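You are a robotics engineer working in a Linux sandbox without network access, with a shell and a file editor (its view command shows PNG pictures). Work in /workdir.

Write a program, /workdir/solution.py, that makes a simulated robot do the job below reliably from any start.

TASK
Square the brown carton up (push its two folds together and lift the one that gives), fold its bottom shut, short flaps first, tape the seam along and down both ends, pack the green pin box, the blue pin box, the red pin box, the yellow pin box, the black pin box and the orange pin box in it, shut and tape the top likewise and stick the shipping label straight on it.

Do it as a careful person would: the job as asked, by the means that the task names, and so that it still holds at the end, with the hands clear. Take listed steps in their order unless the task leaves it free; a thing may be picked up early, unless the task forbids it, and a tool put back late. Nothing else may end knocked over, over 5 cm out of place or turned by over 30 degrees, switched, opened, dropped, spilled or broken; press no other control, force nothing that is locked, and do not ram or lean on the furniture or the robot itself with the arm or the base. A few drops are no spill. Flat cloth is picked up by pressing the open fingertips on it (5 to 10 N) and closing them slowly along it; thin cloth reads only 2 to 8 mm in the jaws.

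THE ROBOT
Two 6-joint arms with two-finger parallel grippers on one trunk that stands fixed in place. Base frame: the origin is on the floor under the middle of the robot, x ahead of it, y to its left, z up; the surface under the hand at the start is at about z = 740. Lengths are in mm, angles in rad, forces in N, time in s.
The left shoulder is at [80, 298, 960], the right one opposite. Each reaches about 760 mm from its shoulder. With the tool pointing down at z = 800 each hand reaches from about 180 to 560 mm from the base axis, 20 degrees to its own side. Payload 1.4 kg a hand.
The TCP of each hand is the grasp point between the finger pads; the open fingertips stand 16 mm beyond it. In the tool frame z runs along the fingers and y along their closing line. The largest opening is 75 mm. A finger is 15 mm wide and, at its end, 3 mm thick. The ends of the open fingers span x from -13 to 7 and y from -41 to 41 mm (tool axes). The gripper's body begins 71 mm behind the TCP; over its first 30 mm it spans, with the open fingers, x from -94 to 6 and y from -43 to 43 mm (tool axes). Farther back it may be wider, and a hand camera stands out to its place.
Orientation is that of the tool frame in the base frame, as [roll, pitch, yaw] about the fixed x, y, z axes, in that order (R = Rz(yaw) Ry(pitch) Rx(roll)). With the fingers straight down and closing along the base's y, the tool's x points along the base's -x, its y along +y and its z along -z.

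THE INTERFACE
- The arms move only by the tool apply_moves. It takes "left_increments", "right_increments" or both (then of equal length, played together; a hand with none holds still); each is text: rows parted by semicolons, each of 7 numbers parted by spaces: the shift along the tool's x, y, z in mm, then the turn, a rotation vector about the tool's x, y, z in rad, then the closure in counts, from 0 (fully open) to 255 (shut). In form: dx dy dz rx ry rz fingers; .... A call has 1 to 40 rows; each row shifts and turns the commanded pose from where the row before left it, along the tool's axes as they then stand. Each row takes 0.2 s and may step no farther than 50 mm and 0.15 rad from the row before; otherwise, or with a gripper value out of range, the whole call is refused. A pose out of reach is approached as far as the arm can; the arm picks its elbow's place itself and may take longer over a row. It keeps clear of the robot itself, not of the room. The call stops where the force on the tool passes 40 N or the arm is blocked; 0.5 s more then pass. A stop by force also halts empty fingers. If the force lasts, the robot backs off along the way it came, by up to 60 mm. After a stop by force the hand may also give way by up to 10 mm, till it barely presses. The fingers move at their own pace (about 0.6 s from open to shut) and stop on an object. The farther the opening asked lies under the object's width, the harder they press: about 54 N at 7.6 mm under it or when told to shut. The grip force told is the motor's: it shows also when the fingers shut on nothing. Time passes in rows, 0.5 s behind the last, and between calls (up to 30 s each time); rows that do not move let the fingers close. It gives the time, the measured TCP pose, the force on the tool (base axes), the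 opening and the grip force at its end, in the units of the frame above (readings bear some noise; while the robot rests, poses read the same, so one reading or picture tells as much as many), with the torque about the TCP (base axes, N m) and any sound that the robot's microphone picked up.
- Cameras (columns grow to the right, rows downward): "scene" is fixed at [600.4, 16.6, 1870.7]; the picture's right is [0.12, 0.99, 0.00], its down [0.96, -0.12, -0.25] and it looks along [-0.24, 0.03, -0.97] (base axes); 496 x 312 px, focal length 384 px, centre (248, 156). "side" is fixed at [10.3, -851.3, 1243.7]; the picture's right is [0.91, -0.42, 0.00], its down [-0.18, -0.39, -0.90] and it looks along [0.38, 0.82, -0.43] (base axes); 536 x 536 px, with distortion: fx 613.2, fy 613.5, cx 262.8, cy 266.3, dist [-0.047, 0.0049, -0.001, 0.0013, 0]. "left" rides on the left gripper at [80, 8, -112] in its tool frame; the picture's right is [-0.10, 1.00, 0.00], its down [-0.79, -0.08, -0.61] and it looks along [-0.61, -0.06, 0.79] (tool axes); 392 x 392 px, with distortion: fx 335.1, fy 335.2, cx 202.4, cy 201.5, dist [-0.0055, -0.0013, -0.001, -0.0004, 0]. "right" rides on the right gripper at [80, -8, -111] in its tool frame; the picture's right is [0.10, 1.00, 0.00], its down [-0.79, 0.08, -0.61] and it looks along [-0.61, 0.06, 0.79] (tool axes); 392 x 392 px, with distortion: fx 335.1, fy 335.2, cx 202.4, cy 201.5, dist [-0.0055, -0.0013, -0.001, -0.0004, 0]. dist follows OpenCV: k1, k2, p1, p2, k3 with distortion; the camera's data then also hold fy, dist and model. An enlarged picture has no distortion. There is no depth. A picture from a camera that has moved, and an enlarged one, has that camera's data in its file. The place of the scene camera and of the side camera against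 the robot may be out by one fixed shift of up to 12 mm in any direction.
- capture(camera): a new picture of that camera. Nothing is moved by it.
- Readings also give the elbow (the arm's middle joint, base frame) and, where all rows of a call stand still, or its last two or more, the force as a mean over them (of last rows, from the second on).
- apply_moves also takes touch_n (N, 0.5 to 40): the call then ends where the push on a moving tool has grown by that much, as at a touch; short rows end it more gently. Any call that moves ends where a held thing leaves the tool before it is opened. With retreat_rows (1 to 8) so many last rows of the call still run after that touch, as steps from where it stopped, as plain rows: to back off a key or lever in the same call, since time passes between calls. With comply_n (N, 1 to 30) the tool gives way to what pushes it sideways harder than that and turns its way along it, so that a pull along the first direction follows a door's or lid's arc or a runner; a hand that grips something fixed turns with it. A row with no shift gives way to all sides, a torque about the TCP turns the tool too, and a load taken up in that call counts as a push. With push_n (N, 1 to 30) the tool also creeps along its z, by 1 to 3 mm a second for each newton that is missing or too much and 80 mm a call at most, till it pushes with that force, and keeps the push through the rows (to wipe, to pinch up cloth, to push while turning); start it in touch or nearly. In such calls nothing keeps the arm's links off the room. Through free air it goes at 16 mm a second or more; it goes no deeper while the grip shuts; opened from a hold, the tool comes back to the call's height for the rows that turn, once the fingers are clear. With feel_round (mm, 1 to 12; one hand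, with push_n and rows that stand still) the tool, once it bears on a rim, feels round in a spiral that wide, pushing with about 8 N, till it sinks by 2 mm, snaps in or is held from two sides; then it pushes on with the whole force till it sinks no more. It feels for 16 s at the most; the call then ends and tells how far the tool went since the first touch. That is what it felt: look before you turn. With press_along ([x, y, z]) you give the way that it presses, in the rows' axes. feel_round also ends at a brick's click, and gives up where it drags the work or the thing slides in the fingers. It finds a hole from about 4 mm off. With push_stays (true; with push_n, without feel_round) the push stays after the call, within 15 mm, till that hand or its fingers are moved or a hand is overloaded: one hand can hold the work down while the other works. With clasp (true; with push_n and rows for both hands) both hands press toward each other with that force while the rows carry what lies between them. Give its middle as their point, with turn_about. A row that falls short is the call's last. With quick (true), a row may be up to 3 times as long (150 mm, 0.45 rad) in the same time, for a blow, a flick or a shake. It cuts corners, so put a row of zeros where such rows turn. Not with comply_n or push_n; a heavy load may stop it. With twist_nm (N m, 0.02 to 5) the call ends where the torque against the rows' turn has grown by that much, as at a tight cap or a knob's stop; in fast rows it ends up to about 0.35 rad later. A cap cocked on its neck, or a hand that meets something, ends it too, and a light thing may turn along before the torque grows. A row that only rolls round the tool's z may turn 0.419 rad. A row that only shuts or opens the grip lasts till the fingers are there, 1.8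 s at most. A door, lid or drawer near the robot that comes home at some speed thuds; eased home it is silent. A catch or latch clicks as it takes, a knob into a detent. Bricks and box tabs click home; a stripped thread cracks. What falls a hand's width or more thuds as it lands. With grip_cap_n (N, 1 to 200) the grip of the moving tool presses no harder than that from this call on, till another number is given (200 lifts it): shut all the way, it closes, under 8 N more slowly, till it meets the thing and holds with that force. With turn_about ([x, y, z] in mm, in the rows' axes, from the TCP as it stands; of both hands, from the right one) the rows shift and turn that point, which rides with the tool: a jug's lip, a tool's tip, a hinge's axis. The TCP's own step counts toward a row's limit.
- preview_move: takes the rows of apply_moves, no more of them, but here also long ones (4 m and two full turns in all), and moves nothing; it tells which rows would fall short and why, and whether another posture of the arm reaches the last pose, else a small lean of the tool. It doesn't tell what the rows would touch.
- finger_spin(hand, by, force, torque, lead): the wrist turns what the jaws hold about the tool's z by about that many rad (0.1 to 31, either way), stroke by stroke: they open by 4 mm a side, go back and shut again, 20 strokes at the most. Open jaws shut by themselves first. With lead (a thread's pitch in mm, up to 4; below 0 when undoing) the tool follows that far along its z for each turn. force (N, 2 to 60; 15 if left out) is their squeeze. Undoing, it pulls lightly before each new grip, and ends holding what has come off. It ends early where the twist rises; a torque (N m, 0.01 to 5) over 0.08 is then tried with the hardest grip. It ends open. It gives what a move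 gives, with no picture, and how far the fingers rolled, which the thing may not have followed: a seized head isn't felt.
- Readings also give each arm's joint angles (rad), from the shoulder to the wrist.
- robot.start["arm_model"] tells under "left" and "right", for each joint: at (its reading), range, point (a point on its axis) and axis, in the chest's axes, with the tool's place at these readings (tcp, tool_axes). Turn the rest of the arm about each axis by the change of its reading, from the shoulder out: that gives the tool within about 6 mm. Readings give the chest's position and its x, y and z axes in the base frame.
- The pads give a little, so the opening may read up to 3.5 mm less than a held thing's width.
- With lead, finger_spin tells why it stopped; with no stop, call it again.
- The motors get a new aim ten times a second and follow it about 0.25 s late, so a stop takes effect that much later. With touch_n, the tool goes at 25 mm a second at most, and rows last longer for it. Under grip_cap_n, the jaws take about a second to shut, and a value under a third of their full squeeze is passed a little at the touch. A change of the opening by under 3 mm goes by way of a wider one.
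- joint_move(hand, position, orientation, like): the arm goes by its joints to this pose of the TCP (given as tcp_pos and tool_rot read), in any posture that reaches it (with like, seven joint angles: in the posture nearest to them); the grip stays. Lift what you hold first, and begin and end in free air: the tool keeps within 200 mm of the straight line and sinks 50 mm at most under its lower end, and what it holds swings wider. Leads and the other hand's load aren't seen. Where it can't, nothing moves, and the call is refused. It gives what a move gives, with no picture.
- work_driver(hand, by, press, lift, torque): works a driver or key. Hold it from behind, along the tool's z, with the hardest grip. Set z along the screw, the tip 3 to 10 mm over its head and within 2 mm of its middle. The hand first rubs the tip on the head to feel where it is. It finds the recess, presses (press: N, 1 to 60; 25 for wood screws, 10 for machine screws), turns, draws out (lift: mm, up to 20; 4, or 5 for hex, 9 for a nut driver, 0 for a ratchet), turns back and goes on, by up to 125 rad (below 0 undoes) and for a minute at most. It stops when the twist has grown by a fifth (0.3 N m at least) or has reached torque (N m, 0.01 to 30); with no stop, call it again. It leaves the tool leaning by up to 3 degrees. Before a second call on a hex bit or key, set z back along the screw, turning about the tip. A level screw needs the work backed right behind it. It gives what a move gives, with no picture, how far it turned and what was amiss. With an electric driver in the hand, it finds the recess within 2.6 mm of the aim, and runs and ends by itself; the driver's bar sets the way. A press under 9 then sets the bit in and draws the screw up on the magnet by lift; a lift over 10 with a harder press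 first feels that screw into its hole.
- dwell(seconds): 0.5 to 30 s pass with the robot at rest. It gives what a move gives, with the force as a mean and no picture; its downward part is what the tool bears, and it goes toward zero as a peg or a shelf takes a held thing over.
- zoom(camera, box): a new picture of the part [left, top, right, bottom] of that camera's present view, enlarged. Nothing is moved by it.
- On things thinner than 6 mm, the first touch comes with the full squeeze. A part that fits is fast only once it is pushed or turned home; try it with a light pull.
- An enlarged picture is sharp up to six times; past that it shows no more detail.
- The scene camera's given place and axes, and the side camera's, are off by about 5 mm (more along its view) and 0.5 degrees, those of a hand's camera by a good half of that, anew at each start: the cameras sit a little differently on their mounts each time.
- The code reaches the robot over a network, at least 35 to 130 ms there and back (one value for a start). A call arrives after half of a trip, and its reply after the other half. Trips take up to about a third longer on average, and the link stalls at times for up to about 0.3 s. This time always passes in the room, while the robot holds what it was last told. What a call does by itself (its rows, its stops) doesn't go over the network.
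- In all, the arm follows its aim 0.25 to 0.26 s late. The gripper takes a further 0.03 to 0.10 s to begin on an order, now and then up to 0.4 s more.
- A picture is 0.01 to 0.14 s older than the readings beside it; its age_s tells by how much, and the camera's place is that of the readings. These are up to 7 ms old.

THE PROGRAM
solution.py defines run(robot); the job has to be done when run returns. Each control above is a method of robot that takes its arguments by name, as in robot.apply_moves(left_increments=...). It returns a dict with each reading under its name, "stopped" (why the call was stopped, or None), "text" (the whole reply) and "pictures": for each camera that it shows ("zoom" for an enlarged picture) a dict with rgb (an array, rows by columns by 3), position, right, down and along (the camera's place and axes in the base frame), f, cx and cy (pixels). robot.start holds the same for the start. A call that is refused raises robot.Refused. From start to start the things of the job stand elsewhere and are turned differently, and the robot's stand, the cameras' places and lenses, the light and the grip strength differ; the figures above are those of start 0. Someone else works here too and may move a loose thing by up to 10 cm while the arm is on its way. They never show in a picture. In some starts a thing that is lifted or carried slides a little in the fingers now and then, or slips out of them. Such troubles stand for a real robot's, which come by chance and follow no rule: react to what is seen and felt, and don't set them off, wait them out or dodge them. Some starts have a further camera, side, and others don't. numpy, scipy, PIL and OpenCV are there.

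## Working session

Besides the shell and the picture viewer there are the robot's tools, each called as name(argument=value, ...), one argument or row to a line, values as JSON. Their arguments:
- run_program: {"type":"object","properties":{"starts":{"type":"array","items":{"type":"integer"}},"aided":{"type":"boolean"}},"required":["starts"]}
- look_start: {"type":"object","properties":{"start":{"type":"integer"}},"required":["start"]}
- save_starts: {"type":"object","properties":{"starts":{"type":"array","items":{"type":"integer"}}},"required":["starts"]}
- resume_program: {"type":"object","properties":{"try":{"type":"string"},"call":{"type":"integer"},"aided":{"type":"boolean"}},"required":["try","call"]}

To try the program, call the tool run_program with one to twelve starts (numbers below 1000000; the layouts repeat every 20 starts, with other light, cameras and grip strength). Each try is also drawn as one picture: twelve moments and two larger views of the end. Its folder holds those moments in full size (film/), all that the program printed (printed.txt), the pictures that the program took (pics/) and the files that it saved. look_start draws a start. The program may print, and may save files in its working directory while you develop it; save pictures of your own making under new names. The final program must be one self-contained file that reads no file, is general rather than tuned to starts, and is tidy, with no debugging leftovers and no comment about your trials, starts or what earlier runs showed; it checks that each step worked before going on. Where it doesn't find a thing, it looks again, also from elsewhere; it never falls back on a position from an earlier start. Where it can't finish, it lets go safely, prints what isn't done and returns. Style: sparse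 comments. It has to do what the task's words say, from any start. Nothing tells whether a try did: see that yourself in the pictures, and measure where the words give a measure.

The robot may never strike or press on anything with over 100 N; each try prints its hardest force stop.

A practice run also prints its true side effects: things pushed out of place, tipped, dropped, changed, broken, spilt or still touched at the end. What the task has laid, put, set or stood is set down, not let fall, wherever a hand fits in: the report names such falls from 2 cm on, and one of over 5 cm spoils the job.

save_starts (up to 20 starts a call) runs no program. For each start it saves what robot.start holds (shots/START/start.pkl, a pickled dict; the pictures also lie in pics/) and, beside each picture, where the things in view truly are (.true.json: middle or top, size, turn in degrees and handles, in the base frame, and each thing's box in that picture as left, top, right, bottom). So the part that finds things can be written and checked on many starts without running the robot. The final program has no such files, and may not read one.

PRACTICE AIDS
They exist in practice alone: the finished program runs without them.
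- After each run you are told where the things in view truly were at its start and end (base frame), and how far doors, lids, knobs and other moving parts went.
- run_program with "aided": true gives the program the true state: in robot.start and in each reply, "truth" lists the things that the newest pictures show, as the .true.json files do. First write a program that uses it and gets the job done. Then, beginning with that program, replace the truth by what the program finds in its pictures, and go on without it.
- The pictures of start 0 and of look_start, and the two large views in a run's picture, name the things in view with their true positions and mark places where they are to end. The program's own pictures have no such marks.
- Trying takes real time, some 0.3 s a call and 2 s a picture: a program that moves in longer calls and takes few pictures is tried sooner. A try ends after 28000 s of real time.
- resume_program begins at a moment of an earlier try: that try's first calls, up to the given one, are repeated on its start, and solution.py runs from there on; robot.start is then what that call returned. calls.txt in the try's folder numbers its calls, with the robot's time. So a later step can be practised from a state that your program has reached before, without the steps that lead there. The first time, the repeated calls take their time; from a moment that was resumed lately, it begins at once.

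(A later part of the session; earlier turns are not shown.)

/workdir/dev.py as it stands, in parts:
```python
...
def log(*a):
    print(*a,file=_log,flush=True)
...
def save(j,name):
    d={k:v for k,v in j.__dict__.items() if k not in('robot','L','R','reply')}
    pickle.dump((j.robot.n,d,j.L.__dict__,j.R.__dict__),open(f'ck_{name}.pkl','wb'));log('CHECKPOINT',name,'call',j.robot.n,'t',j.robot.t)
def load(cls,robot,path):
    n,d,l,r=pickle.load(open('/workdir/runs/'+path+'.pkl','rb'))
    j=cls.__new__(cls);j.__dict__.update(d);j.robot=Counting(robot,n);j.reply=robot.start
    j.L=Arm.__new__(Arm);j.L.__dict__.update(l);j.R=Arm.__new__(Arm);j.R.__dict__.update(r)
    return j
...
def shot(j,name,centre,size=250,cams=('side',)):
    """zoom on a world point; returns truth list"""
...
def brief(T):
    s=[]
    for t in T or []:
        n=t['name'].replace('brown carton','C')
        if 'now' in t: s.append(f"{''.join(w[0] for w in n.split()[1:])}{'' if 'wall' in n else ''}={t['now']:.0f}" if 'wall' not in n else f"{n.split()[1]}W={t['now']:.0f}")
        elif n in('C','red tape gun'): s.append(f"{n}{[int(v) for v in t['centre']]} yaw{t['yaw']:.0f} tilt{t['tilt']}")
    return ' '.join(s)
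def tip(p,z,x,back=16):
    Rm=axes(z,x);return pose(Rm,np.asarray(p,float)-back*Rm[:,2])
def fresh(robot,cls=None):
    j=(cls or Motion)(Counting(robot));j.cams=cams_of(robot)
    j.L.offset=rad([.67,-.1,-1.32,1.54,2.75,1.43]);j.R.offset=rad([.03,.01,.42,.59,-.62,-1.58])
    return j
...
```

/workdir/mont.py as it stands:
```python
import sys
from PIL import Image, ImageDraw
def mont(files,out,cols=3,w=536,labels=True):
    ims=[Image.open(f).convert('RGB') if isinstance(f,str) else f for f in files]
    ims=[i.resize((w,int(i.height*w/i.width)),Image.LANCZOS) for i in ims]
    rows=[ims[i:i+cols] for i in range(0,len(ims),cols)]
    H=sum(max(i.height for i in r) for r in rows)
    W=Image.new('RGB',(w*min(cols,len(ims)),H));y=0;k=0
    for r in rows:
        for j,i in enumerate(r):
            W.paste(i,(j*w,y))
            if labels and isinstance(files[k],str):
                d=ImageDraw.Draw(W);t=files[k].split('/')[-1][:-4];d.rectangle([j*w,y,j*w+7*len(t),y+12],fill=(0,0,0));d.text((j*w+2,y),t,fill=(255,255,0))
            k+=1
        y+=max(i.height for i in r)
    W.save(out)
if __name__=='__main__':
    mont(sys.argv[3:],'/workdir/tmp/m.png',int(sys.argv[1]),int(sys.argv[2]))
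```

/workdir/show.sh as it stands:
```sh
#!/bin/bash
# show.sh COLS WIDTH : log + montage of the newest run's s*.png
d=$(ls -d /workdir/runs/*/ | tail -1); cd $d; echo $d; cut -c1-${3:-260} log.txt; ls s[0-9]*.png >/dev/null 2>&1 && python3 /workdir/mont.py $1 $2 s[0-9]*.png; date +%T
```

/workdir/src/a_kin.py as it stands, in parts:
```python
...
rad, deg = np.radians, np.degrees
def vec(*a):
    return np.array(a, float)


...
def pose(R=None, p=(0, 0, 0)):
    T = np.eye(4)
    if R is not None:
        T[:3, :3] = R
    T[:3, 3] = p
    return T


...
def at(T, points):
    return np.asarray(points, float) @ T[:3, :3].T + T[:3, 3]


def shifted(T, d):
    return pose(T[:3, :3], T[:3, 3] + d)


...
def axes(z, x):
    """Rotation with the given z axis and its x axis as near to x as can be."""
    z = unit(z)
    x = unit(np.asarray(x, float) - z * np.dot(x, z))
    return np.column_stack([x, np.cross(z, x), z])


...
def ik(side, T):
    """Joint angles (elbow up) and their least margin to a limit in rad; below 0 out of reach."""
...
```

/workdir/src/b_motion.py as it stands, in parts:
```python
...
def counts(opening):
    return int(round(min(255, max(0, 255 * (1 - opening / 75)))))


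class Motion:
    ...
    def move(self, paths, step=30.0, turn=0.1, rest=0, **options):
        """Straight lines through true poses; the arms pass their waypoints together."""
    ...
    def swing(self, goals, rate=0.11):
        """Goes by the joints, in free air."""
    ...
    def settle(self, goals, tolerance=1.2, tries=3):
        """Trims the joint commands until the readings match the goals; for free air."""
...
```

```bash
cd /workdir && ./show.sh 3 500
```

```text
/workdir/runs/019_start0/
[np.float64(-0.17), np.float64(-0.17), np.float64(-0.15), np.float64(-0.11), np.float64(-0.06), np.float64(0.01), np.float64(0.09), np.float64(0.01), np.float64(-0.32)]
[-0.2  0.4  0.4  0.4  0.5 14.3]
CHECKPOINT over call 22 t 27.2
s50 [431.2 103.7 756.3] [1.5 0.8 2.4] [ 0.4 -4.8 -0.4] ['red tape gun'] [([385.0, 109.0, 904.0], 6.0, 86)] [383.6 106.2 898.8]
lift [373.3  99.6 784.3] [ 0.5  0.1 -5.4] [-0.3  2.4  0.1] ['red tape gun'] [([322.0, 105.0, 928.0], 7.0, 85)] [322.1 101.6 925.5]
s50 [412.5 107.2 754. ] [1.4 0.6 2.8] [  0.  -10.5   0.7] ['red tape gun'] [([306.0, 101.0, 863.0], 6.0, 89)] [304.7  98.2 858.2]
   TEXT 42 right hand out of reach, approached as far as the arm can: row 4 (row 4: the arm would meet the robot's body; short by 6.0 mm and 0.0 rad)
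lift [381.4 106.  769.4] [ 0.4  0.1 -5.6] [-0.4  3.2  0.1] ['red tape gun'] [([276.0, 101.0, 879.0], 6.0, 89)] [278.   97.2 878. ]
   STOP 50 stopped in row 15 (right hand): the arm was blocked; the commanded pose is now the measured one
   STOP 51 stopped in row 8 (right hand): the arm was blocked; the commanded pose is now the measured one
s50 [446.3  92.4 757.3] [ 0.8  1.2 11.2] [-0.1 -2.2 -0.3] ['red tape gun'] [([385.0, 103.0, 899.0], 6.0, 82)] [384.8  99.7 894.2]
   STOP 53 stopped in row 11 (right hand): the arm was blocked; the commanded pose is now the measured one
lift [351.4  95.6 812. ] [ 0.3 -0.1 -5.6] [-0.5  2.7  0.2] ['red tape gun'] [([244.0, 85.0, 920.0], 15.0, 78)] [247.3  82.1 919.5]
17:02:12
```

View /workdir/tmp/m.png

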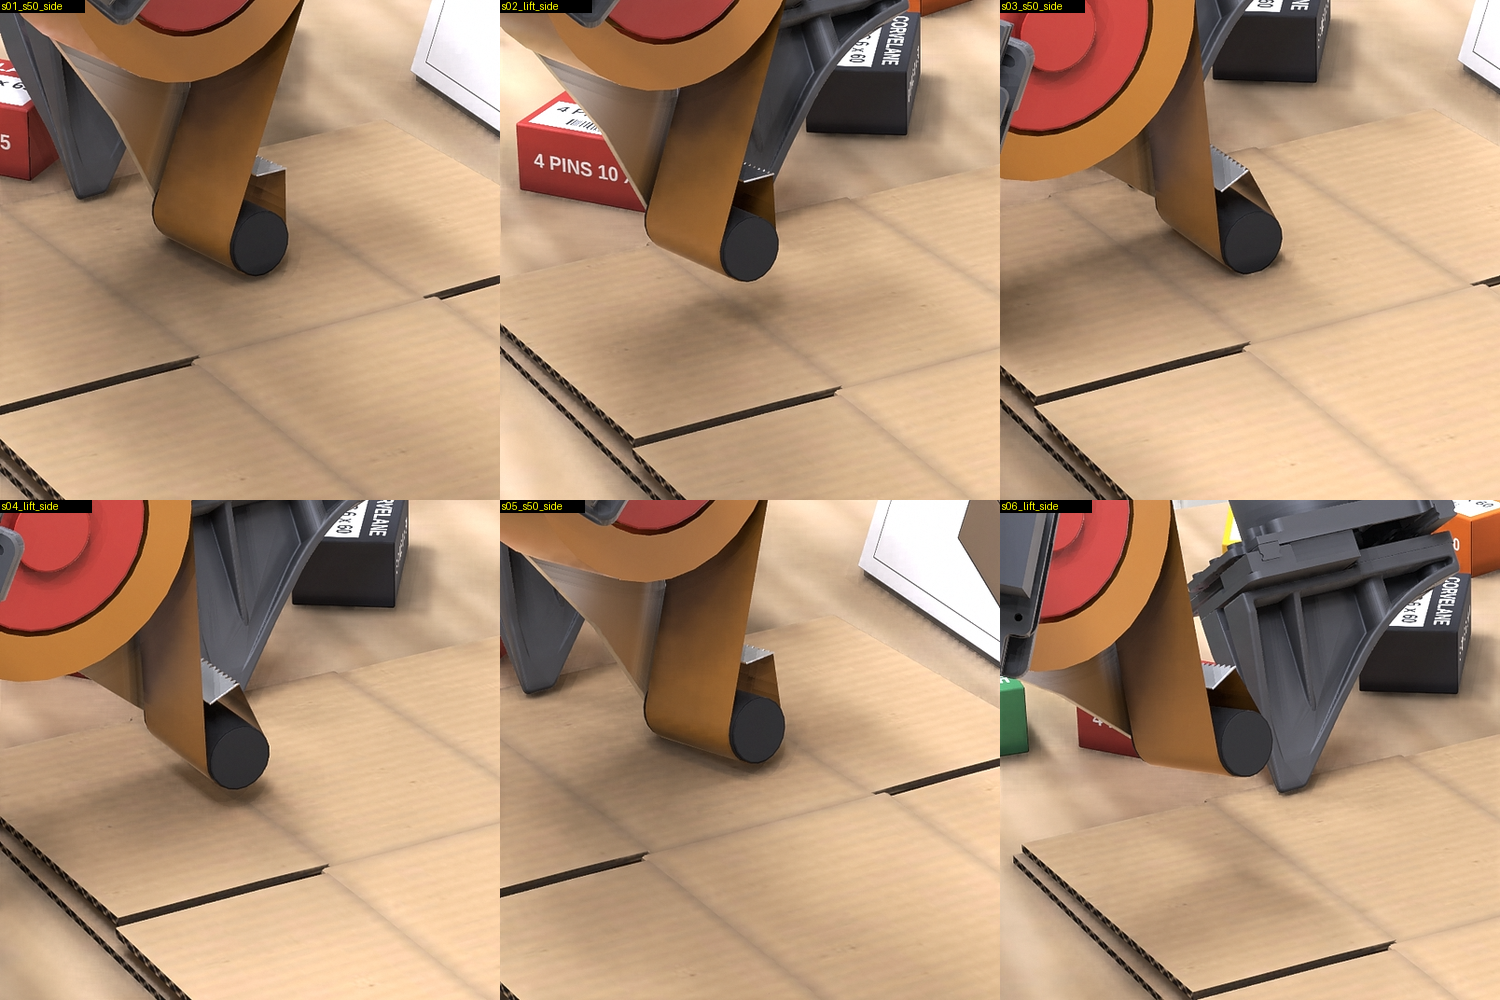

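```bash
cd /workdir
cat > solution.py <<'EOF'
exec(open('/workdir/dev.py').read())
def run(robot):
    j=fresh(robot);L,R=j.L,j.R
    F=pose(rz(rad(6)),[435,86,740]);u,v=F[:3,0],F[:3,1];W=30
    def lt(y,z,a=38): return tip(at(F,[20,y,z]),-v*np.tan(rad(a))-Z+.1*u,-u)
    cp=vec(0,-W/2,7)
    def rt(y,z,a=-25):
        Rm=axes(v*np.tan(rad(a))-Z+.25*u,-u);return pose(Rm,at(F,[18,y,z])-Rm@cp)
    def loc(a): return at(inv(F)@a.now,[0,0,16] if a is L else cp)
    def look(n):
        T=shot(j,n,at(F,[0,-20,90]),230);log(n,brief(T),loc(L),loc(R),L.force,R.force)
        return [t['now'] for t in T if t['name'].endswith(('left wall','right wall'))][0]
    L.fingers=255;R.fingers=counts(W)
    j.swing({L:lt(122,120),R:rt(-283,120)})
    G={L:lt(122,22),R:rt(-283,30)};j.move(G);j.settle(G)
    j.move({L:lt(122,-6),R:rt(-283,0)},step=6);zl=loc(L)[2];zr=loc(R)[2];log(zl,zr)
    j.move({L:lt(120,zl-3),R:rt(-283,zr+3)});save(j,'down')
    def push(f,el=0):
        d=v*np.cos(el)-Z*np.sin(el)
        L.loads['p']=(-v*f*np.cos(el),[0,0,14]);R.loads['p']=(d*f,cp)
    for ff in (8,16,25):
        push(ff);j.move({L:lt(112,zl-3),R:rt(-272,zr+3)},step=2,rest=3)
    look('push')
    j.move({R:rt(-270,zr+34)},step=3,rest=2)
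    if look('open')<6: return
    def arc(t,dz=0,a=-25):
        t=rad(t);return rt(-111-160*np.cos(t)-3*np.sin(t),160*np.sin(t)+6+dz,a)
    for t,f in [(20,18),(28,10),(38,6),(50,4),(65,3),(80,2)]:
        push(f,rad(t*.42));j.move({L:lt(112,zl-3),R:arc(t)},step=6)
        if t in(28,50): look(f'a{t}')
    L.loads={};R.loads={'p':(-Z*6+v,[0,W/2,14])}
    j.move({L:lt(114,zl-3),R:arc(86,-2,-16)},step=4,rest=3);look('top');save(j,'top')
    j.move({L:[lt(130,20),lt(200,110),lt(300,220,20)]},step=20);look('loff');save(j,'loff')
    for t in (120,140,160):
        R.loads={'p':(-Z*4+v,[0,W/2,14])}
        j.move({R:[arc(a,-2,-16) for a in range(90,106,5)]},step=10);R.loads={}
        j.move({R:[arc(a,-2,-16) for a in range(110,t+1,5)]},step=10,rest=3);look(f'a{t}')
        j.move({R:[arc(a,2,-20) for a in range(t,74,-5)]},step=12,rest=2);look(f'r{t}');save(j,f'r{t}')
EOF
```

```text
(no output)
```

run_program(
  starts=[0],
  aided=true,
)

```text
start 0: the program ran to its end; ended at 17 s after 12 calls; force stops 0; side effects: pk carton left is still touched; pk carton is still touched; picture: runs/020_start0/film.png
truly, at the start (base frame, mm): brown carton middle [435.0, 86.0, 742.0], turned -84.0 degrees; pin box middle [315.0, 317.0, 755.0], turned -93.0 degrees; brown carton inside top [393.0, 82.0, 823.0], turned -84.0 degrees; pin box middle [355.0, 459.0, 755.0], turned -163.0 degrees; pin box middle [396.0, 262.0, 755.0], turned -49.0 degrees; pin box middle [507.0, 438.0, 755.0], turned -114.0 degrees; pin box middle [525.0, 305.0, 755.0], turned -119.0 degrees; pin box middle [601.0, 437.0, 755.0], turned -71.0 degrees; shipping label middle [326.0, -472.0, 815.0], turned -85.0 degrees; brown carton front bottom flap middle [347.0,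 78.0, 742.0], turned to 0.0 degrees (shut 90.0, open 0.0); brown carton left bottom flap middle [347.0, 108.0, 748.0], turned to 0.0 degrees (shut 90.0, open 0.0); brown carton back bottom flap middle [362.0, -81.0, 751.0], turned to 0.0 degrees (shut 90.0, open 0.0); brown carton right bottom flap middle [369.0, -111.0, 745.0], turned to -0.0 degrees (shut 90.0, open 0.0); brown carton left wall middle [432.0, 116.0, 748.0], turned to 2.0 degrees (shut 90.0, open 0.0); brown carton back wall middle [451.0, -73.0, 751.0], turned to 178.0 degrees (shut 90.0, open 0.0); brown carton right wall middle [454.0, -103.0, 745.0], turned to 2.0 degrees (shut 90.0, open 0.0)
truly, at the end (base frame, mm): brown carton middle [429.0, 18.0, 767.0], turned -79.0 degrees; pin box middle [315.0, 317.0, 755.0], turned -93.0 degrees; brown carton inside top [389.0, 1.0, 848.0], turned -79.0 degrees; pin box middle [355.0, 459.0, 755.0], turned -163.0 degrees; pin box middle [415.0, 354.0, 755.0], turned -54.0 degrees; pin box middle [507.0, 438.0, 755.0], turned -114.0 degrees; pin box middle [525.0, 305.0, 755.0], turned -119.0 degrees; pin box middle [601.0, 437.0, 755.0], turned -71.0 degrees; shipping label middle [326.0, -472.0, 815.0], turned -85.0 degrees; brown carton front top flap middle [516.0, 35.0, 767.0], turned to -0.0 degrees (shut 90.0, open 0.0); brown carton left wall middle [423.0, 47.0, 777.0], turned to 2.0 degrees (shut 90.0, open 0.0); brown carton left top flap middle [507.0, 63.0, 777.0], turned to 0.0 degrees (shut 90.0, open 0.0); brown carton back wall middle [459.0, -139.0, 758.0], turned to 178.0 degrees (shut 90.0, open 0.0); brown carton back top flap middle [546.0, -122.0, 758.0], turned to 0.1 degrees (shut 90.0, open 0.0); brown carton right wall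 middle [464.0, -168.0, 748.0], turned to 2.0 degrees (shut 90.0, open 0.0); brown carton left bottom flap middle [340.0, 31.0, 777.0], turned to 0.0 degrees (shut 90.0, open 0.0)
truly, parts that move: brown carton front bottom flap turns from 90 (shut) to 0 (open) degrees: 0 at the start, 0 to 0 on the way, 0 at the end; brown carton left bottom flap turns from 90 (shut) to 0 (open) degrees: 0 at the start, 0 to 0 on the way, 0 at the end; brown carton back bottom flap turns from 90 (shut) to 0 (open) degrees: 0 at the start, 0 to 0 on the way, 0 at the end; brown carton right bottom flap turns from 90 (shut) to 0 (open) degrees: -0 at the start, -0 to 0.2 on the way, 0.2 at the end; brown carton left wall turns from 90 (shut) to 0 (open) degrees: 2 at the start, 2 to 2 on the way, 2 at the end; brown carton back wall turns from 90 (shut) to 0 (open) degrees: 178 at the start, 178 to 178 on the way, 178 at the end; brown carton right wall turns from 90 (shut) to 0 (open) degrees: 2 at the start, 2 to 2 on the way, 2 at the end; brown carton back top flap turns from 90 (shut) to 0 (open) degrees: 0 at the start, 0 to 0.1 on the way, 0.1 at the end
```

```bash
cd /workdir && ./show.sh 4 400
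```

```text
/workdir/runs/020_start0/
5.168950825645654 28.258093051081502
CHECKPOINT down call 6 t 7.7
push C[432, 40, 757] yaw-81 tilt4 backW=178 btf=0 rightW=2 leftW=2 ltf=0 ftf=-0 lbf=0 [ 2.9 61.7 24.1] [  35. -170.   34.] [-1.1  7.8 -2.8] [ 0.4 -5.1  6.2]
open C[429, 18, 767] yaw-79 tilt7 ftf=-0 leftW=2 ltf=0 backW=178 btf=0 rightW=2 lbf=0 [-5.1 41.1 37.6] [  30.5 -141.5   43.8] [-1.1  2.8 -0.9] [ 0.7 -1.1  0. ]
17:04:10
```

View /workdir/tmp/m.png

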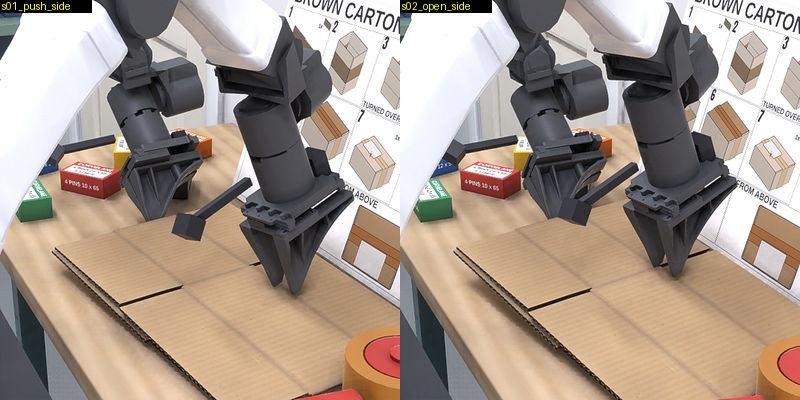

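```bash
cd /workdir && python3 - <<'EOF'
s=open('solution.py').read()
s=s.replace("W=30","W=50").replace("def rt(y,z,a=-25)","def rt(y,z,a=17)").replace("+.25*u","+.35*u").replace("def arc(t,dz=0,a=-25)","def arc(t,dz=0,a=17)").replace("-16)","13)").replace("-20)","17)")
s=s.replace("rt(-283,0)},step=6)","rt(-283,0)},step=6)").replace("log(zl,zr)","log(zl,zr)\n    if zr>14: look('high');return")
open('solution.py','w').write(s)
EOF
grep -n "13)\|17)" solution.py | cut -c1-150
```

```text
7:    def rt(y,z,a=17):
27:    def arc(t,dz=0,a=17):
33:    j.move({L:lt(114,zl-3),R:arc(86,-2,13)},step=4,rest=3);look('top');save(j,'top')
37:        j.move({R:[arc(a,-2,13) for a in range(90,106,5)]},step=10);R.loads={}
38:        j.move({R:[arc(a,-2,13) for a in range(110,t+1,5)]},step=10,rest=3);look(f'a{t}')
39:        j.move({R:[arc(a,2,17) for a in range(t,74,-5)]},step=12,rest=2);look(f'r{t}');save(j,f'r{t}')
```

run_program(
  starts=[0],
  aided=true,
)

```text
start 0: the program ran to its end; ended at 17 s after 13 calls; force stops 0; side effects: pk carton is still touched; pk carton right is still touched; pk carton left is still touched; picture: runs/021_start0/film.png
truly, at the start (base frame, mm): brown carton middle [435.0, 86.0, 742.0], turned -84.0 degrees; pin box middle [315.0, 317.0, 755.0], turned -93.0 degrees; brown carton inside top [393.0, 82.0, 823.0], turned -84.0 degrees; pin box middle [355.0, 459.0, 755.0], turned -163.0 degrees; pin box middle [396.0, 262.0, 755.0], turned -49.0 degrees; pin box middle [507.0, 438.0, 755.0], turned -114.0 degrees; pin box middle [525.0, 305.0, 755.0], turned -119.0 degrees; pin box middle [601.0, 437.0, 755.0], turned -71.0 degrees; shipping label middle [326.0, -472.0, 815.0], turned -85.0 degrees; brown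 carton front bottom flap middle [347.0, 78.0, 742.0], turned to 0.0 degrees (shut 90.0, open 0.0); brown carton left bottom flap middle [347.0, 108.0, 748.0], turned to 0.0 degrees (shut 90.0, open 0.0); brown carton back bottom flap middle [362.0, -81.0, 751.0], turned to 0.0 degrees (shut 90.0, open 0.0); brown carton right bottom flap middle [369.0, -111.0, 745.0], turned to -0.0 degrees (shut 90.0, open 0.0); brown carton left wall middle [432.0, 116.0, 748.0], turned to 2.0 degrees (shut 90.0, open 0.0); brown carton back wall middle [451.0, -73.0, 751.0], turned to 178.0 degrees (shut 90.0, open 0.0); brown carton right wall middle [454.0, -103.0, 745.0], turned to 2.0 degrees (shut 90.0, open 0.0)
truly, at the end (base frame, mm): brown carton middle [434.0, 83.0, 750.0], turned -83.0 degrees; pin box middle [315.0, 317.0, 755.0], turned -93.0 degrees; brown carton inside top [391.0, 84.0, 831.0], turned -83.0 degrees; pin box middle [355.0, 459.0, 755.0], turned -163.0 degrees; pin box middle [396.0, 262.0, 755.0], turned -49.0 degrees; pin box middle [507.0, 438.0, 755.0], turned -114.0 degrees; pin box middle [525.0, 305.0, 755.0], turned -119.0 degrees; pin box middle [601.0, 437.0, 755.0], turned -71.0 degrees; shipping label middle [326.0, -472.0, 815.0], turned -85.0 degrees; brown carton right wall middle [456.0, -105.0, 766.0], turned to 2.0 degrees (shut 90.0, open 0.0); brown carton right top flap middle [540.0, -95.0, 766.0], turned to -0.0 degrees (shut 90.0, open 0.0); brown carton left wall middle [431.0, 113.0, 754.0], turned to 2.0 degrees (shut 90.0, open 0.0); brown carton back wall middle [453.0, -75.0, 770.0], turned to 178.0 degrees (shut 90.0, open 0.0); brown carton left top flap middle [515.0, 123.0, 755.0], turned to 0.0 degrees (shut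 90.0, open 0.0); brown carton back top flap middle [541.0, -64.0, 771.0], turned to 0.0 degrees (shut 90.0, open 0.0); red tape gun middle [458.0, -281.0, 769.0], turned -7.0 degrees
truly, parts that move: brown carton front bottom flap turns from 90 (shut) to 0 (open) degrees: 0 at the start, 0 to 0 on the way, 0 at the end; brown carton left bottom flap turns from 90 (shut) to 0 (open) degrees: 0 at the start, 0 to 0 on the way, 0 at the end; brown carton back bottom flap turns from 90 (shut) to 0 (open) degrees: 0 at the start, 0 to 0 on the way, 0 at the end; brown carton right bottom flap turns from 90 (shut) to 0 (open) degrees: -0 at the start, -0 to -0 on the way, -0 at the end; brown carton left wall turns from 90 (shut) to 0 (open) degrees: 2 at the start, 2 to 2 on the way, 2 at the end; brown carton back wall turns from 90 (shut) to 0 (open) degrees: 178 at the start, 178 to 178 on the way, 178 at the end; brown carton right wall turns from 90 (shut) to 0 (open) degrees: 2 at the start, 2 to 2 on the way, 2 at the end; brown carton left top flap turns from 90 (shut) to 0 (open) degrees: 0 at the start, 0 to 0 on the way, 0 at the end
```

```bash
cd /workdir && ./show.sh 4 400
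```

```text
/workdir/runs/021_start0/
7.177036984308927 11.234290317150316
CHECKPOINT down call 7 t 7.9
push C[434, 83, 742] yaw-84 tilt0 rightW=2 leftW=2 backW=178 ltf=0 btf=0 red tape gun[458, -281, 769] yaw-7 tilt0 rbf=-0 [ 18.2 103.8  10.5] [  18.1 -261.    12.8] [-4.  22.8 -0.4] [  3.2 -23.1  -0.2]
open C[434, 83, 750] yaw-83 tilt4 rightW=2 rtf=-0 leftW=2 backW=178 ltf=0 btf=0 red tape gun[458, -281, 769] yaw-7 tilt0 [ 17.9 103.   10.5] [  20.2 -260.5   40.1] [-3.9 22.7 -1.3] [  3.3 -22.5  -0. ]
17:05:46
```

View /workdir/tmp/m.png

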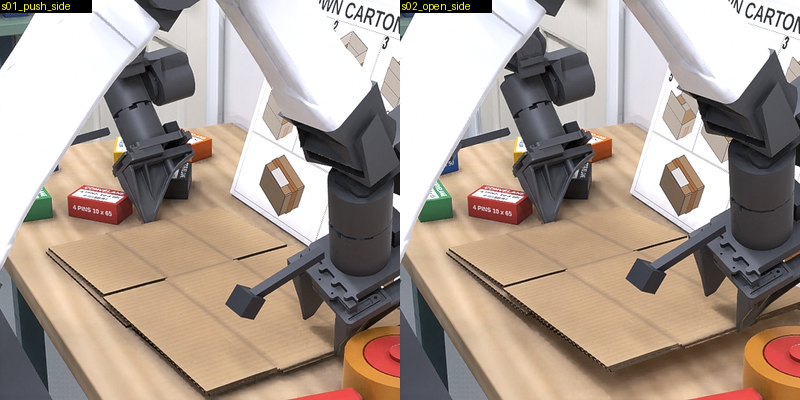

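```bash
cd /workdir
cat > solution.py <<'EOF'
exec(open('/workdir/dev.py').read())
def run(robot):
    j=load(Motion,robot,'014_start0/ck_a90');L,R=j.L,j.R
    F=pose(rz(rad(4)),[437,84,740]);u,v=F[:3,0],F[:3,1];W=44;zl=6.2
    def lt(y,z,a=38): return tip(at(F,[20,y,z]),-v*np.tan(rad(a))-Z+.1*u,-u)
    def r0(t):
        t=rad(t);return tip(at(F,[15,-110-162*np.cos(t)-3*np.sin(t),160*np.sin(t)-8]),v*np.tan(rad(-3))-Z+.3*u,-u)
    cp=vec(0,-W/2,2)
    def rt(y,z,a=30):
        Rm=axes(v*np.tan(rad(a))-Z+.2*u,-u);return pose(Rm,at(F,[15,y,z])-Rm@cp)
    def loc(a): return at(inv(F)@a.now,[0,0,16] if a is L else cp)
    def look(n):
        T=shot(j,n,at(F,[0,-20,90]),230);log(n,brief(T),loc(L),loc(R),L.force,R.force)
        return [t['now'] for t in T if t['name'].endswith(('left wall','right wall'))][0]
    def arc(t,dz=0,a=30,dy=0):
        t=rad(t);return rt(-111-160*np.cos(t)-3*np.sin(t)+dy,160*np.sin(t)+6+dz,a)
    L.loads={};R.loads={}
    j.move({L:lt(114,zl-3),R:[r0(a) for a in range(85,19,-5)]},step=12)
    j.move({R:shifted(R.aim,-v*25+Z*25)});th=look('rel')
    R.fingers=counts(W)
    j.move({R:[arc(th,45,dy=-25),arc(th,4,dy=-12)]},step=15);look('grip');save(j,'grip')
    def push(f,el=0):
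        d=v*np.cos(el)-Z*np.sin(el)
        L.loads['p']=(-v*f*np.cos(el),[0,0,14]);R.loads['p']=(d*f,cp)
    for t,f in [(th,6),(38,5),(50,4),(65,3),(80,2)]:
        push(f,rad(t*.42));j.move({L:lt(112,zl-3),R:arc(t)},step=6)
        if t in(50,): look(f'a{t}')
    L.loads={};R.loads={'p':(-Z*6+v,[0,W/2,14])}
    j.move({L:lt(114,zl-3),R:arc(86,0,22)},step=4,rest=3);look('top');save(j,'top')
    j.move({L:[lt(130,20),lt(200,110),lt(300,220,20)]},step=20);look('loff');save(j,'loff')
    for t in (120,140,160):
        R.loads={'p':(-Z*4+v,[0,W/2,14])}
        j.move({R:[arc(a,0,22) for a in range(90,106,5)]},step=10);R.loads={}
        j.move({R:[arc(a,0,22) for a in range(110,t+1,5)]},step=10,rest=3);look(f'a{t}')
        j.move({R:[arc(a,4,26) for a in range(t,74,-5)]},step=12,rest=2);look(f'r{t}');save(j,f'r{t}')
EOF
```

```text
(no output)
```

resume_program(
  try="014_start0",
  call=24,
  aided=true,
)

```text
start 0: the program ran to its end; ended at 95 s after 30 calls; force stops 0; side effects: none; picture: runs/022_start0/film.png
truly, at the start (base frame, mm): brown carton middle [435.0, 86.0, 742.0], turned -84.0 degrees; pin box middle [315.0, 317.0, 755.0], turned -93.0 degrees; brown carton inside top [393.0, 82.0, 823.0], turned -84.0 degrees; pin box middle [355.0, 459.0, 755.0], turned -163.0 degrees; pin box middle [396.0, 262.0, 755.0], turned -49.0 degrees; pin box middle [507.0, 438.0, 755.0], turned -114.0 degrees; pin box middle [525.0, 305.0, 755.0], turned -119.0 degrees; pin box middle [601.0, 437.0, 755.0], turned -71.0 degrees; shipping label middle [326.0, -472.0, 815.0], turned -85.0 degrees; brown carton front bottom flap middle [347.0, 78.0, 742.0], turned to 0.0 degrees (shut 90.0, open 0.0); brown carton left bottom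 flap middle [347.0, 108.0, 748.0], turned to 0.0 degrees (shut 90.0, open 0.0); brown carton back bottom flap middle [362.0, -81.0, 751.0], turned to 0.0 degrees (shut 90.0, open 0.0); brown carton right bottom flap middle [369.0, -111.0, 745.0], turned to -0.0 degrees (shut 90.0, open 0.0); brown carton left wall middle [432.0, 116.0, 748.0], turned to 2.0 degrees (shut 90.0, open 0.0); brown carton back wall middle [451.0, -73.0, 751.0], turned to 178.0 degrees (shut 90.0, open 0.0); brown carton right wall middle [454.0, -103.0, 745.0], turned to 2.0 degrees (shut 90.0, open 0.0)
truly, at the end (base frame, mm): brown carton middle [445.0, 123.0, 742.0], turned -88.0 degrees; pin box middle [315.0, 317.0, 755.0], turned -93.0 degrees; brown carton inside top [403.0, 121.0, 823.0], turned -88.0 degrees; pin box middle [355.0, 459.0, 755.0], turned -163.0 degrees; pin box middle [394.0, 320.0, 755.0], turned -22.0 degrees; pin box middle [507.0, 438.0, 755.0], turned -114.0 degrees; pin box middle [531.0, 337.0, 755.0], turned -110.0 degrees; pin box middle [601.0, 437.0, 755.0], turned -71.0 degrees; shipping label middle [326.0, -472.0, 815.0], turned -85.0 degrees; brown carton right wall middle [450.0, -14.0, 819.0], turned to 71.7 degrees (shut 90.0, open 0.0); brown carton right top flap middle [535.0, -11.0, 819.0], turned to -0.0 degrees (shut 90.0, open 0.0); brown carton back wall middle [447.0, 73.0, 897.0], turned to 108.3 degrees (shut 90.0, open 0.0); brown carton right bottom flap middle [366.0, -17.0, 819.0], turned to -0.0 degrees (shut 90.0, open 0.0); brown carton back top flap middle [536.0, 76.0, 897.0], turned to 0.0 degrees (shut 90.0, open 0.0); brown carton back bottom flap middle [358.0, 69.0, 897.0], turned to 0.0 degrees (shut 90.0, open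 0.0); carton leaflet middle [663.0, 44.0, 885.0], turned -88.0 degrees
truly, parts that move: brown carton front bottom flap turns from 90 (shut) to 0 (open) degrees: 0 at the start, 0 to 0.3 on the way, 0.3 at the end; brown carton left bottom flap turns from 90 (shut) to 0 (open) degrees: 0 at the start, 0 to 0 on the way, 0 at the end; brown carton back bottom flap turns from 90 (shut) to 0 (open) degrees: 0 at the start, 0 to 0 on the way, 0 at the end; brown carton right bottom flap turns from 90 (shut) to 0 (open) degrees: -0 at the start, -0 to -0 on the way, -0 at the end; brown carton left wall turns from 90 (shut) to 0 (open) degrees: 2 at the start, 2 to 94.9 on the way, 87.8 at the end; brown carton back wall turns from 90 (shut) to 0 (open) degrees: 178 at the start, 45 to 178 on the way, 108.3 at the end; brown carton right wall turns from 90 (shut) to 0 (open) degrees: 2 at the start, 2 to 135 on the way, 71.7 at the end; brown carton right top flap turns from 90 (shut) to 0 (open) degrees: -0 at the start, -0 to -0 on the way, -0 at the end
```

```bash
cd /workdir && ./show.sh 4 400
```

```text
/workdir/runs/022_start0/
rel C[437, 85, 742] yaw-87 tilt0 leftW=32 red tape gun[457, -279, 769] yaw-5 tilt0 ltf=0 rightW=32 lbf=0 rtf=-0 ftf=0 [ 16.5 113.4   5.7] [   9.8 -311.4   76.5] [-1.3  1.4  1.6] [2.  1.1 0.2]
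grip C[437, 85, 742] yaw-87 tilt0 leftW=32 rightW=32 rtf=-0 ltf=0 backW=148 lbf=0 btf=0 [ 16.5 113.4   5.7] [  17.3 -261.1   95.1] [-1.9  0.1  2.3] [-0.9 -0.9  0.3]
CHECKPOINT grip call 29 t 40.5
a50 C[438, 76, 742] yaw-86 tilt0 rightW=51 leftW=51 backW=129 rtf=-0 ltf=0 btf=0 lbf=0 rbf=-0 [ 18.5 105.3   7. ] [  16.3 -213.7  120.6] [-1.3  2.2 -0.9] [-0.2 -3.3  2.1]
top C[437, 76, 742] yaw-87 tilt0 leftW=88 rightW=88 backW=92 ltf=0 rtf=-0 btf=0 lbf=0 rbf=-0 [ 18.7 109.1   5.6] [  16.3 -130.4  162.3] [-0.2 -1.3  1. ] [-2.4 -2.8  6.1]
CHECKPOINT top call 37 t 51.1
loff C[437, 77, 742] yaw-87 tilt0 rightW=88 backW=92 rtf=-0 btf=0 rbf=-0 bbf=0 ftf=0 [ 18.2 296.5 212.9] [  16.5 -130.7  162.2] [-2.7 -1.6 -0.6] [-1.2 -1.9  7. ]
CHECKPOINT loff call 39 t 55.1
a120 C[437, 84, 742] yaw-86 tilt0 rightW=121 backW=59 rtf=-0 btf=0 rbf=-0 bbf=0 ftf=0 fbf=0 [ 18.7 296.6 214.1] [ 16.3 -40.9 142.4] [-0.4 -0.3 -0.3] [-1.6 -2.1  0.6]
r120 C[437, 90, 742] yaw-86 tilt0 rightW=78 rtf=-0 backW=102 btf=0 rbf=-0 bbf=0 ftf=0 [ 18.7 296.6 214.1] [  17.1 -154.5  156.9] [-0.3 -0.1 -0.4] [1.8 0.1 1.4]
CHECKPOINT r120 call 44 t 65.0
a140 C[444, 100, 742] yaw-81 tilt0 rightW=135 rtf=-0 backW=45 btf=0 rbf=-0 ftf=1 bbf=0 [ 18.8 297.1 214.3] [ 23.2   2.8 120.7] [-0.2 -0.4 -0.4] [-2.6 -3.9  3.2]
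r140 C[442, 99, 742] yaw-82 tilt0 rightW=78 backW=102 rtf=-0 rbf=-0 btf=0 bbf=0 [ 19.2 297.2 214.7] [  20.2 -153.8  156.6] [-0.2 -0.4 -0.6] [2.6 1.2 0.9]
CHECKPOINT r140 call 49 t 78.6
a160 C[456, 134, 742] yaw-83 tilt0 rightW=135 rtf=-0 backW=45 rbf=-0 btf=0 ftf=0 bbf=0 [ 19.7 297.3 215.1] [ 29.6  32.8 114.6] [-0.5 -0.2 -0.5] [-2.7 -7.  13.8]
r160 C[445, 123, 742] yaw-88 tilt0 rightW=72 rtf=-0 backW=108 rbf=-0 btf=0 bbf=0 [ 19.7 297.3 215.1] [  14.5 -154.3  153.2] [-0.2 -0.1 -0.4] [2.1 1.  0.3]
CHECKPOINT r160 call 54 t 95.4
17:08:25
```

View /workdir/tmp/m.png

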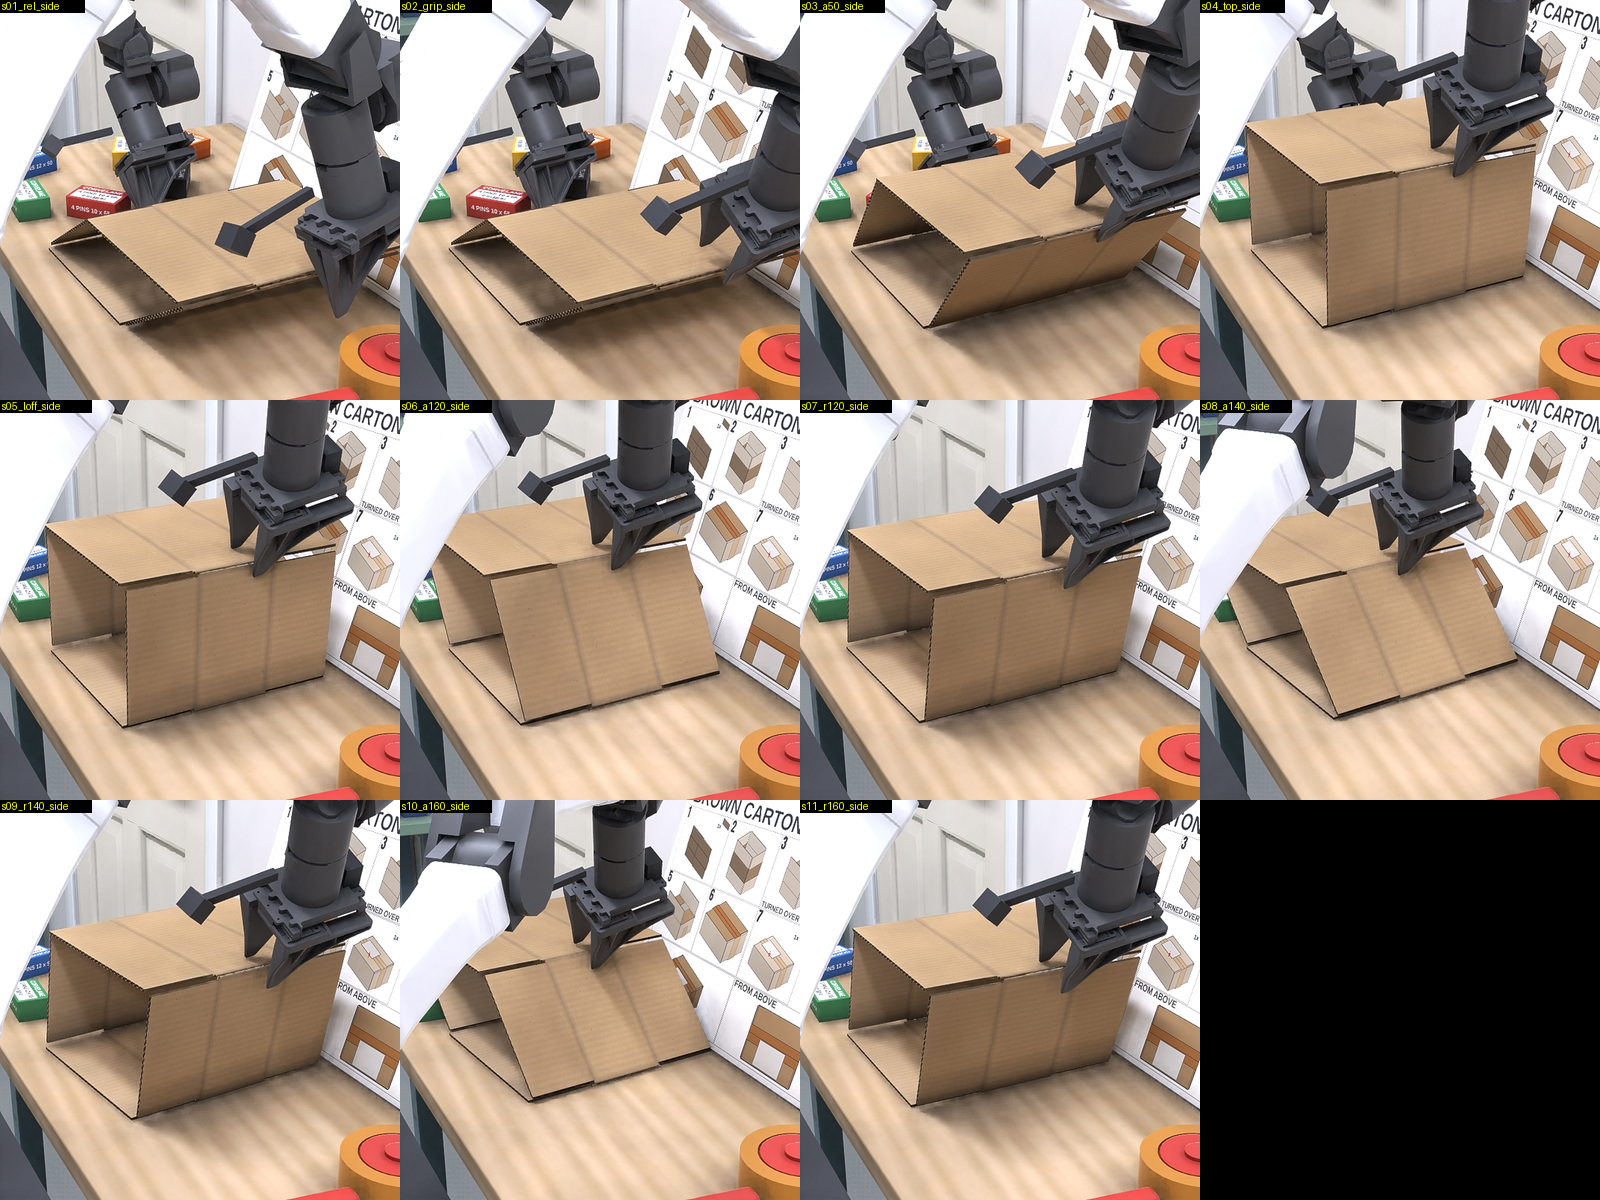

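```bash
cd /workdir
cat > t_reach.py <<'EOF'
exec(open('src/a_kin.py').read())
import itertools
def gun_at(p,t,lam):
    a=-(Z*np.cos(lam)+t*np.sin(lam));b=-t*np.cos(lam)+Z*np.sin(lam)
    return pose(np.column_stack([a,b,np.cross(a,b)]),p)
path=[(-135,-50,8),(-125,12,8),(-50,12,25),(125,12,45),(130,-65,45),(130,-65,25)]
def score(side,H,c,az):
    t=vec(np.cos(az),np.sin(az),0);m=9;low=1e9
    for top in(919,842):
        for s,h,l in path:
            T=gun_at(vec(c[0],c[1],top+h)+t*s,t,rad(l))@H
            m=min(m,ik(side,T)[1])
            for p in at(T,[[80,0,-112],[-44,0,-166],[-44,0,-120]]):
                if p[2]<950: low=min(low,p[0])
            if m<-.3: return m,low
    return m,low
res=[]
for side,kind,ph,a0 in itertools.product((1,-1),('nat','flip','pistolA','pistolB','pistolC','pistolD','natU','flipU'),(-20,0,15,30,45,60),(-195,-250)):
    p=rad(ph);s,c=np.sin(p),np.cos(p)
    z,x={'nat':([s,0,-c],[-c,0,-s]),'flip':([s,0,-c],[c,0,s]),'natU':([s,0,c],[-c,0,s]),'flipU':([s,0,c],[c,0,-s]),'pistolA':([s,-c,0],[-c,-s,0]),'pistolB':([s,-c,0],[c,s,0]),'pistolC':([s,c,0],[-c,s,0]),'pistolD':([s,c,0],[c,-s,0])}[kind]
    H=pose(axes(z,x),[a0,33,0]);best=[]
    for c0 in[(320,-130),(320,0),(410,-130),(410,0)]:
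        b=max((score(side,H,c0,rad(az))+(az,) for az in range(0,360,10)));best.append((round(b[0],2),int(min(b[1],999)),b[2]))
    res.append((min(b[0] for b in best),side,kind,ph,a0,best))
res.sort(reverse=True)
for r in res[:16]: print(*r[1:5],[(float(a),b,c) for a,b,c in r[5]])
print()
for r in res:
    if r[1]==1 and r[2]=='nat' and r[4]==-195: print(*r[1:5],[(float(a),b,c) for a,b,c in r[5]])
EOF
time python3 t_reach.py
```

```text
-1 flip 15 -195 [(0.78, 124, 40), (0.57, 126, 50), (0.73, 216, 50), (0.74, 224, 60)]
-1 flipU 15 -195 [(0.78, 78, 200), (0.54, 73, 210), (0.77, 163, 210), (0.72, 165, 220)]
-1 flip 0 -250 [(0.65, 412, 30), (0.48, 379, 40), (0.72, 469, 40), (0.6, 469, 40)]
-1 flipU 15 -250 [(0.74, 41, 200), (0.54, 41, 200), (0.47, 129, 210), (0.72, 129, 210)]
-1 flipU 0 -250 [(0.66, 74, 220), (0.46, 74, 220), (0.73, 164, 220), (0.59, 199, 240)]
-1 flip 15 -250 [(0.71, 428, 40), (0.57, 333, 60), (0.43, 471, 50), (0.7, 374, 70)]
1 flipU 30 -195 [(0.42, 225, 280), (0.58, 318, 300), (0.54, 273, 270), (0.61, 408, 300)]
1 flip 30 -195 [(0.42, 47, 150), (0.6, 52, 160), (0.57, 141, 140), (0.62, 137, 150)]
1 flipU 30 -250 [(0.38, 999, 270), (0.52, 999, 300), (0.5, 999, 270), (0.44, 999, 300)]
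1 flip 30 -250 [(0.38, 999, 150), (0.53, 999, 160), (0.53, 999, 140), (0.46, 999, 140)]
1 flipU 15 -250 [(0.37, 236, 280), (0.57, 333, 300), (0.56, 326, 280), (0.7, 374, 290)]
1 flip 15 -195 [(0.36, 86, 130), (0.54, 73, 150), (0.52, 193, 120), (0.72, 165, 140)]
1 flip 15 -250 [(0.36, 39, 150), (0.54, 41, 160), (0.55, 151, 130), (0.72, 129, 150)]
1 flip 0 -250 [(0.34, 88, 130), (0.46, 74, 140), (0.43, 227, 110), (0.59, 199, 120)]
1 flipU 15 -195 [(0.33, 134, 300), (0.57, 126, 310), (0.54, 238, 290), (0.74, 224, 300)]
1 flipU 0 -250 [(0.33, 308, 300), (0.48, 379, 320), (0.45, 398, 300), (0.6, 469, 320)]

1 nat 30 -195 [(-0.3, 999, 150), (-0.25, 999, 190), (-0.18, 999, 170), (-0.29, 999, 180)]
1 nat 15 -195 [(-0.19, 75, 180), (-0.26, 141, 200), (-0.14, 165, 180), (-0.34, 999, 190)]
1 nat 60 -195 [(-0.32, 999, 60), (-0.32, 999, 160), (-0.36, 999, 20), (-0.34, 999, 160)]
1 nat 45 -195 [(-0.3, 999, 60), (-0.31, 999, 160), (-0.36, 999, 170), (-0.35, 999, 160)]
1 nat -20 -195 [(-0.67, 999, 40), (-0.46, 999, 180), (-0.52, 999, 160), (-0.32, 999, 180)]
1 nat 0 -195 [(-0.46, 999, 60), (-0.57, 999, 70), (-0.54, 999, 50), (-0.69, 999, 60)]
real	0m17.079s
user	0m11.836s
sys	0m0.499s
```

```bash
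cd /workdir && cat > t_reach2.py <<'EOF'
exec(open('t_reach.py').read().split('res=[]')[0])
path[:]=[(-128,-45,20),(-122,10,22),(-50,12,35),(125,12,48),(128,-65,48),(128,-65,28)]
for a0 in(-185,-215,-255):
  for ph in (0,15,25,35,45,120,135,150,165):
    if ph>90 and a0>-250: continue
    p=rad(ph);s,c=np.sin(p),np.cos(p)
    H=pose(axes([s,0,-c],[-c,0,-s]),[a0,33,0]);out=[]
    for c0 in[(320,-130),(320,0),(410,-130),(410,0)]:
        r=[(score(1,H,c0,rad(az)),az) for az in range(0,360,10)];b=max(r)
        ok=[az for (m,l),az in r if m>.15]
        out.append(f"{b[0][0]:.2f}@{b[1]} x{min(999,b[0][1]):.0f} {ok[:1]+ok[-1:]}")
    print(a0,ph,' | '.join(out))
EOF
python3 t_reach2.py
```

```text
-185 0 -0.46@60 x999 [] | -0.62@70 x999 [] | -0.59@50 x999 [] | -0.73@190 x999 []
-185 15 -0.31@150 x999 [] | -0.07@210 x180 [] | -0.19@180 x166 [] | -0.13@190 x200 []
-185 25 -0.33@140 x999 [] | 0.12@210 x166 [] | -0.18@190 x177 [] | -0.10@190 x177 []
-185 35 -0.30@80 x999 [] | 0.02@210 x150 [] | -0.03@190 x168 [] | -0.11@190 x168 []
-185 45 -0.33@220 x999 [] | 0.00@210 x999 [] | 0.09@190 x999 [] | -0.06@190 x999 []
-215 0 -0.61@60 x999 [] | -0.73@200 x999 [] | -0.71@50 x999 [] | -0.73@190 x999 []
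-215 15 -0.32@200 x999 [] | -0.30@200 x122 [] | -0.18@180 x144 [] | -0.12@190 x178 []
-215 25 -0.32@70 x999 [] | -0.13@210 x999 [] | -0.11@180 x999 [] | -0.14@190 x999 []
-215 35 -0.31@140 x999 [] | 0.02@210 x999 [] | -0.29@180 x999 [] | -0.09@190 x999 []
-215 45 -0.32@140 x999 [] | 0.10@210 x999 [] | -0.28@190 x999 [] | -0.07@190 x999 []
-255 0 -0.73@180 x999 [] | -0.73@200 x999 [] | -0.73@180 x999 [] | -0.73@190 x999 []
-255 15 -0.31@70 x999 [] | -0.31@180 x999 [] | -0.06@180 x999 [] | -0.17@190 x999 []
-255 25 -0.35@60 x999 [] | -0.30@170 x999 [] | -0.24@180 x999 [] | -0.11@190 x999 []
-255 35 -0.30@210 x999 [] | -0.31@170 x999 [] | -0.31@70 x999 [] | -0.08@190 x999 []
-255 45 -0.32@170 x999 [] | -0.31@220 x999 [] | -0.30@140 x999 [] | -0.26@190 x999 []
-255 120 -0.31@220 x999 [] | -0.28@290 x999 [] | -0.26@260 x999 [] | -0.31@300 x999 []
-255 135 -0.11@270 x999 [] | 0.36@280 x999 [270, 290] | 0.39@260 x999 [250, 270] | 0.13@290 x999 []
-255 150 0.34@270 x999 [260, 290] | 0.53@290 x999 [260, 310] | 0.55@260 x999 [240, 290] | 0.64@280 x999 [260, 300]
-255 165 0.33@280 x238 [260, 320] | 0.57@300 x338 [280, 330] | 0.52@280 x328 [260, 310] | 0.71@290 x378 [270, 310]
```

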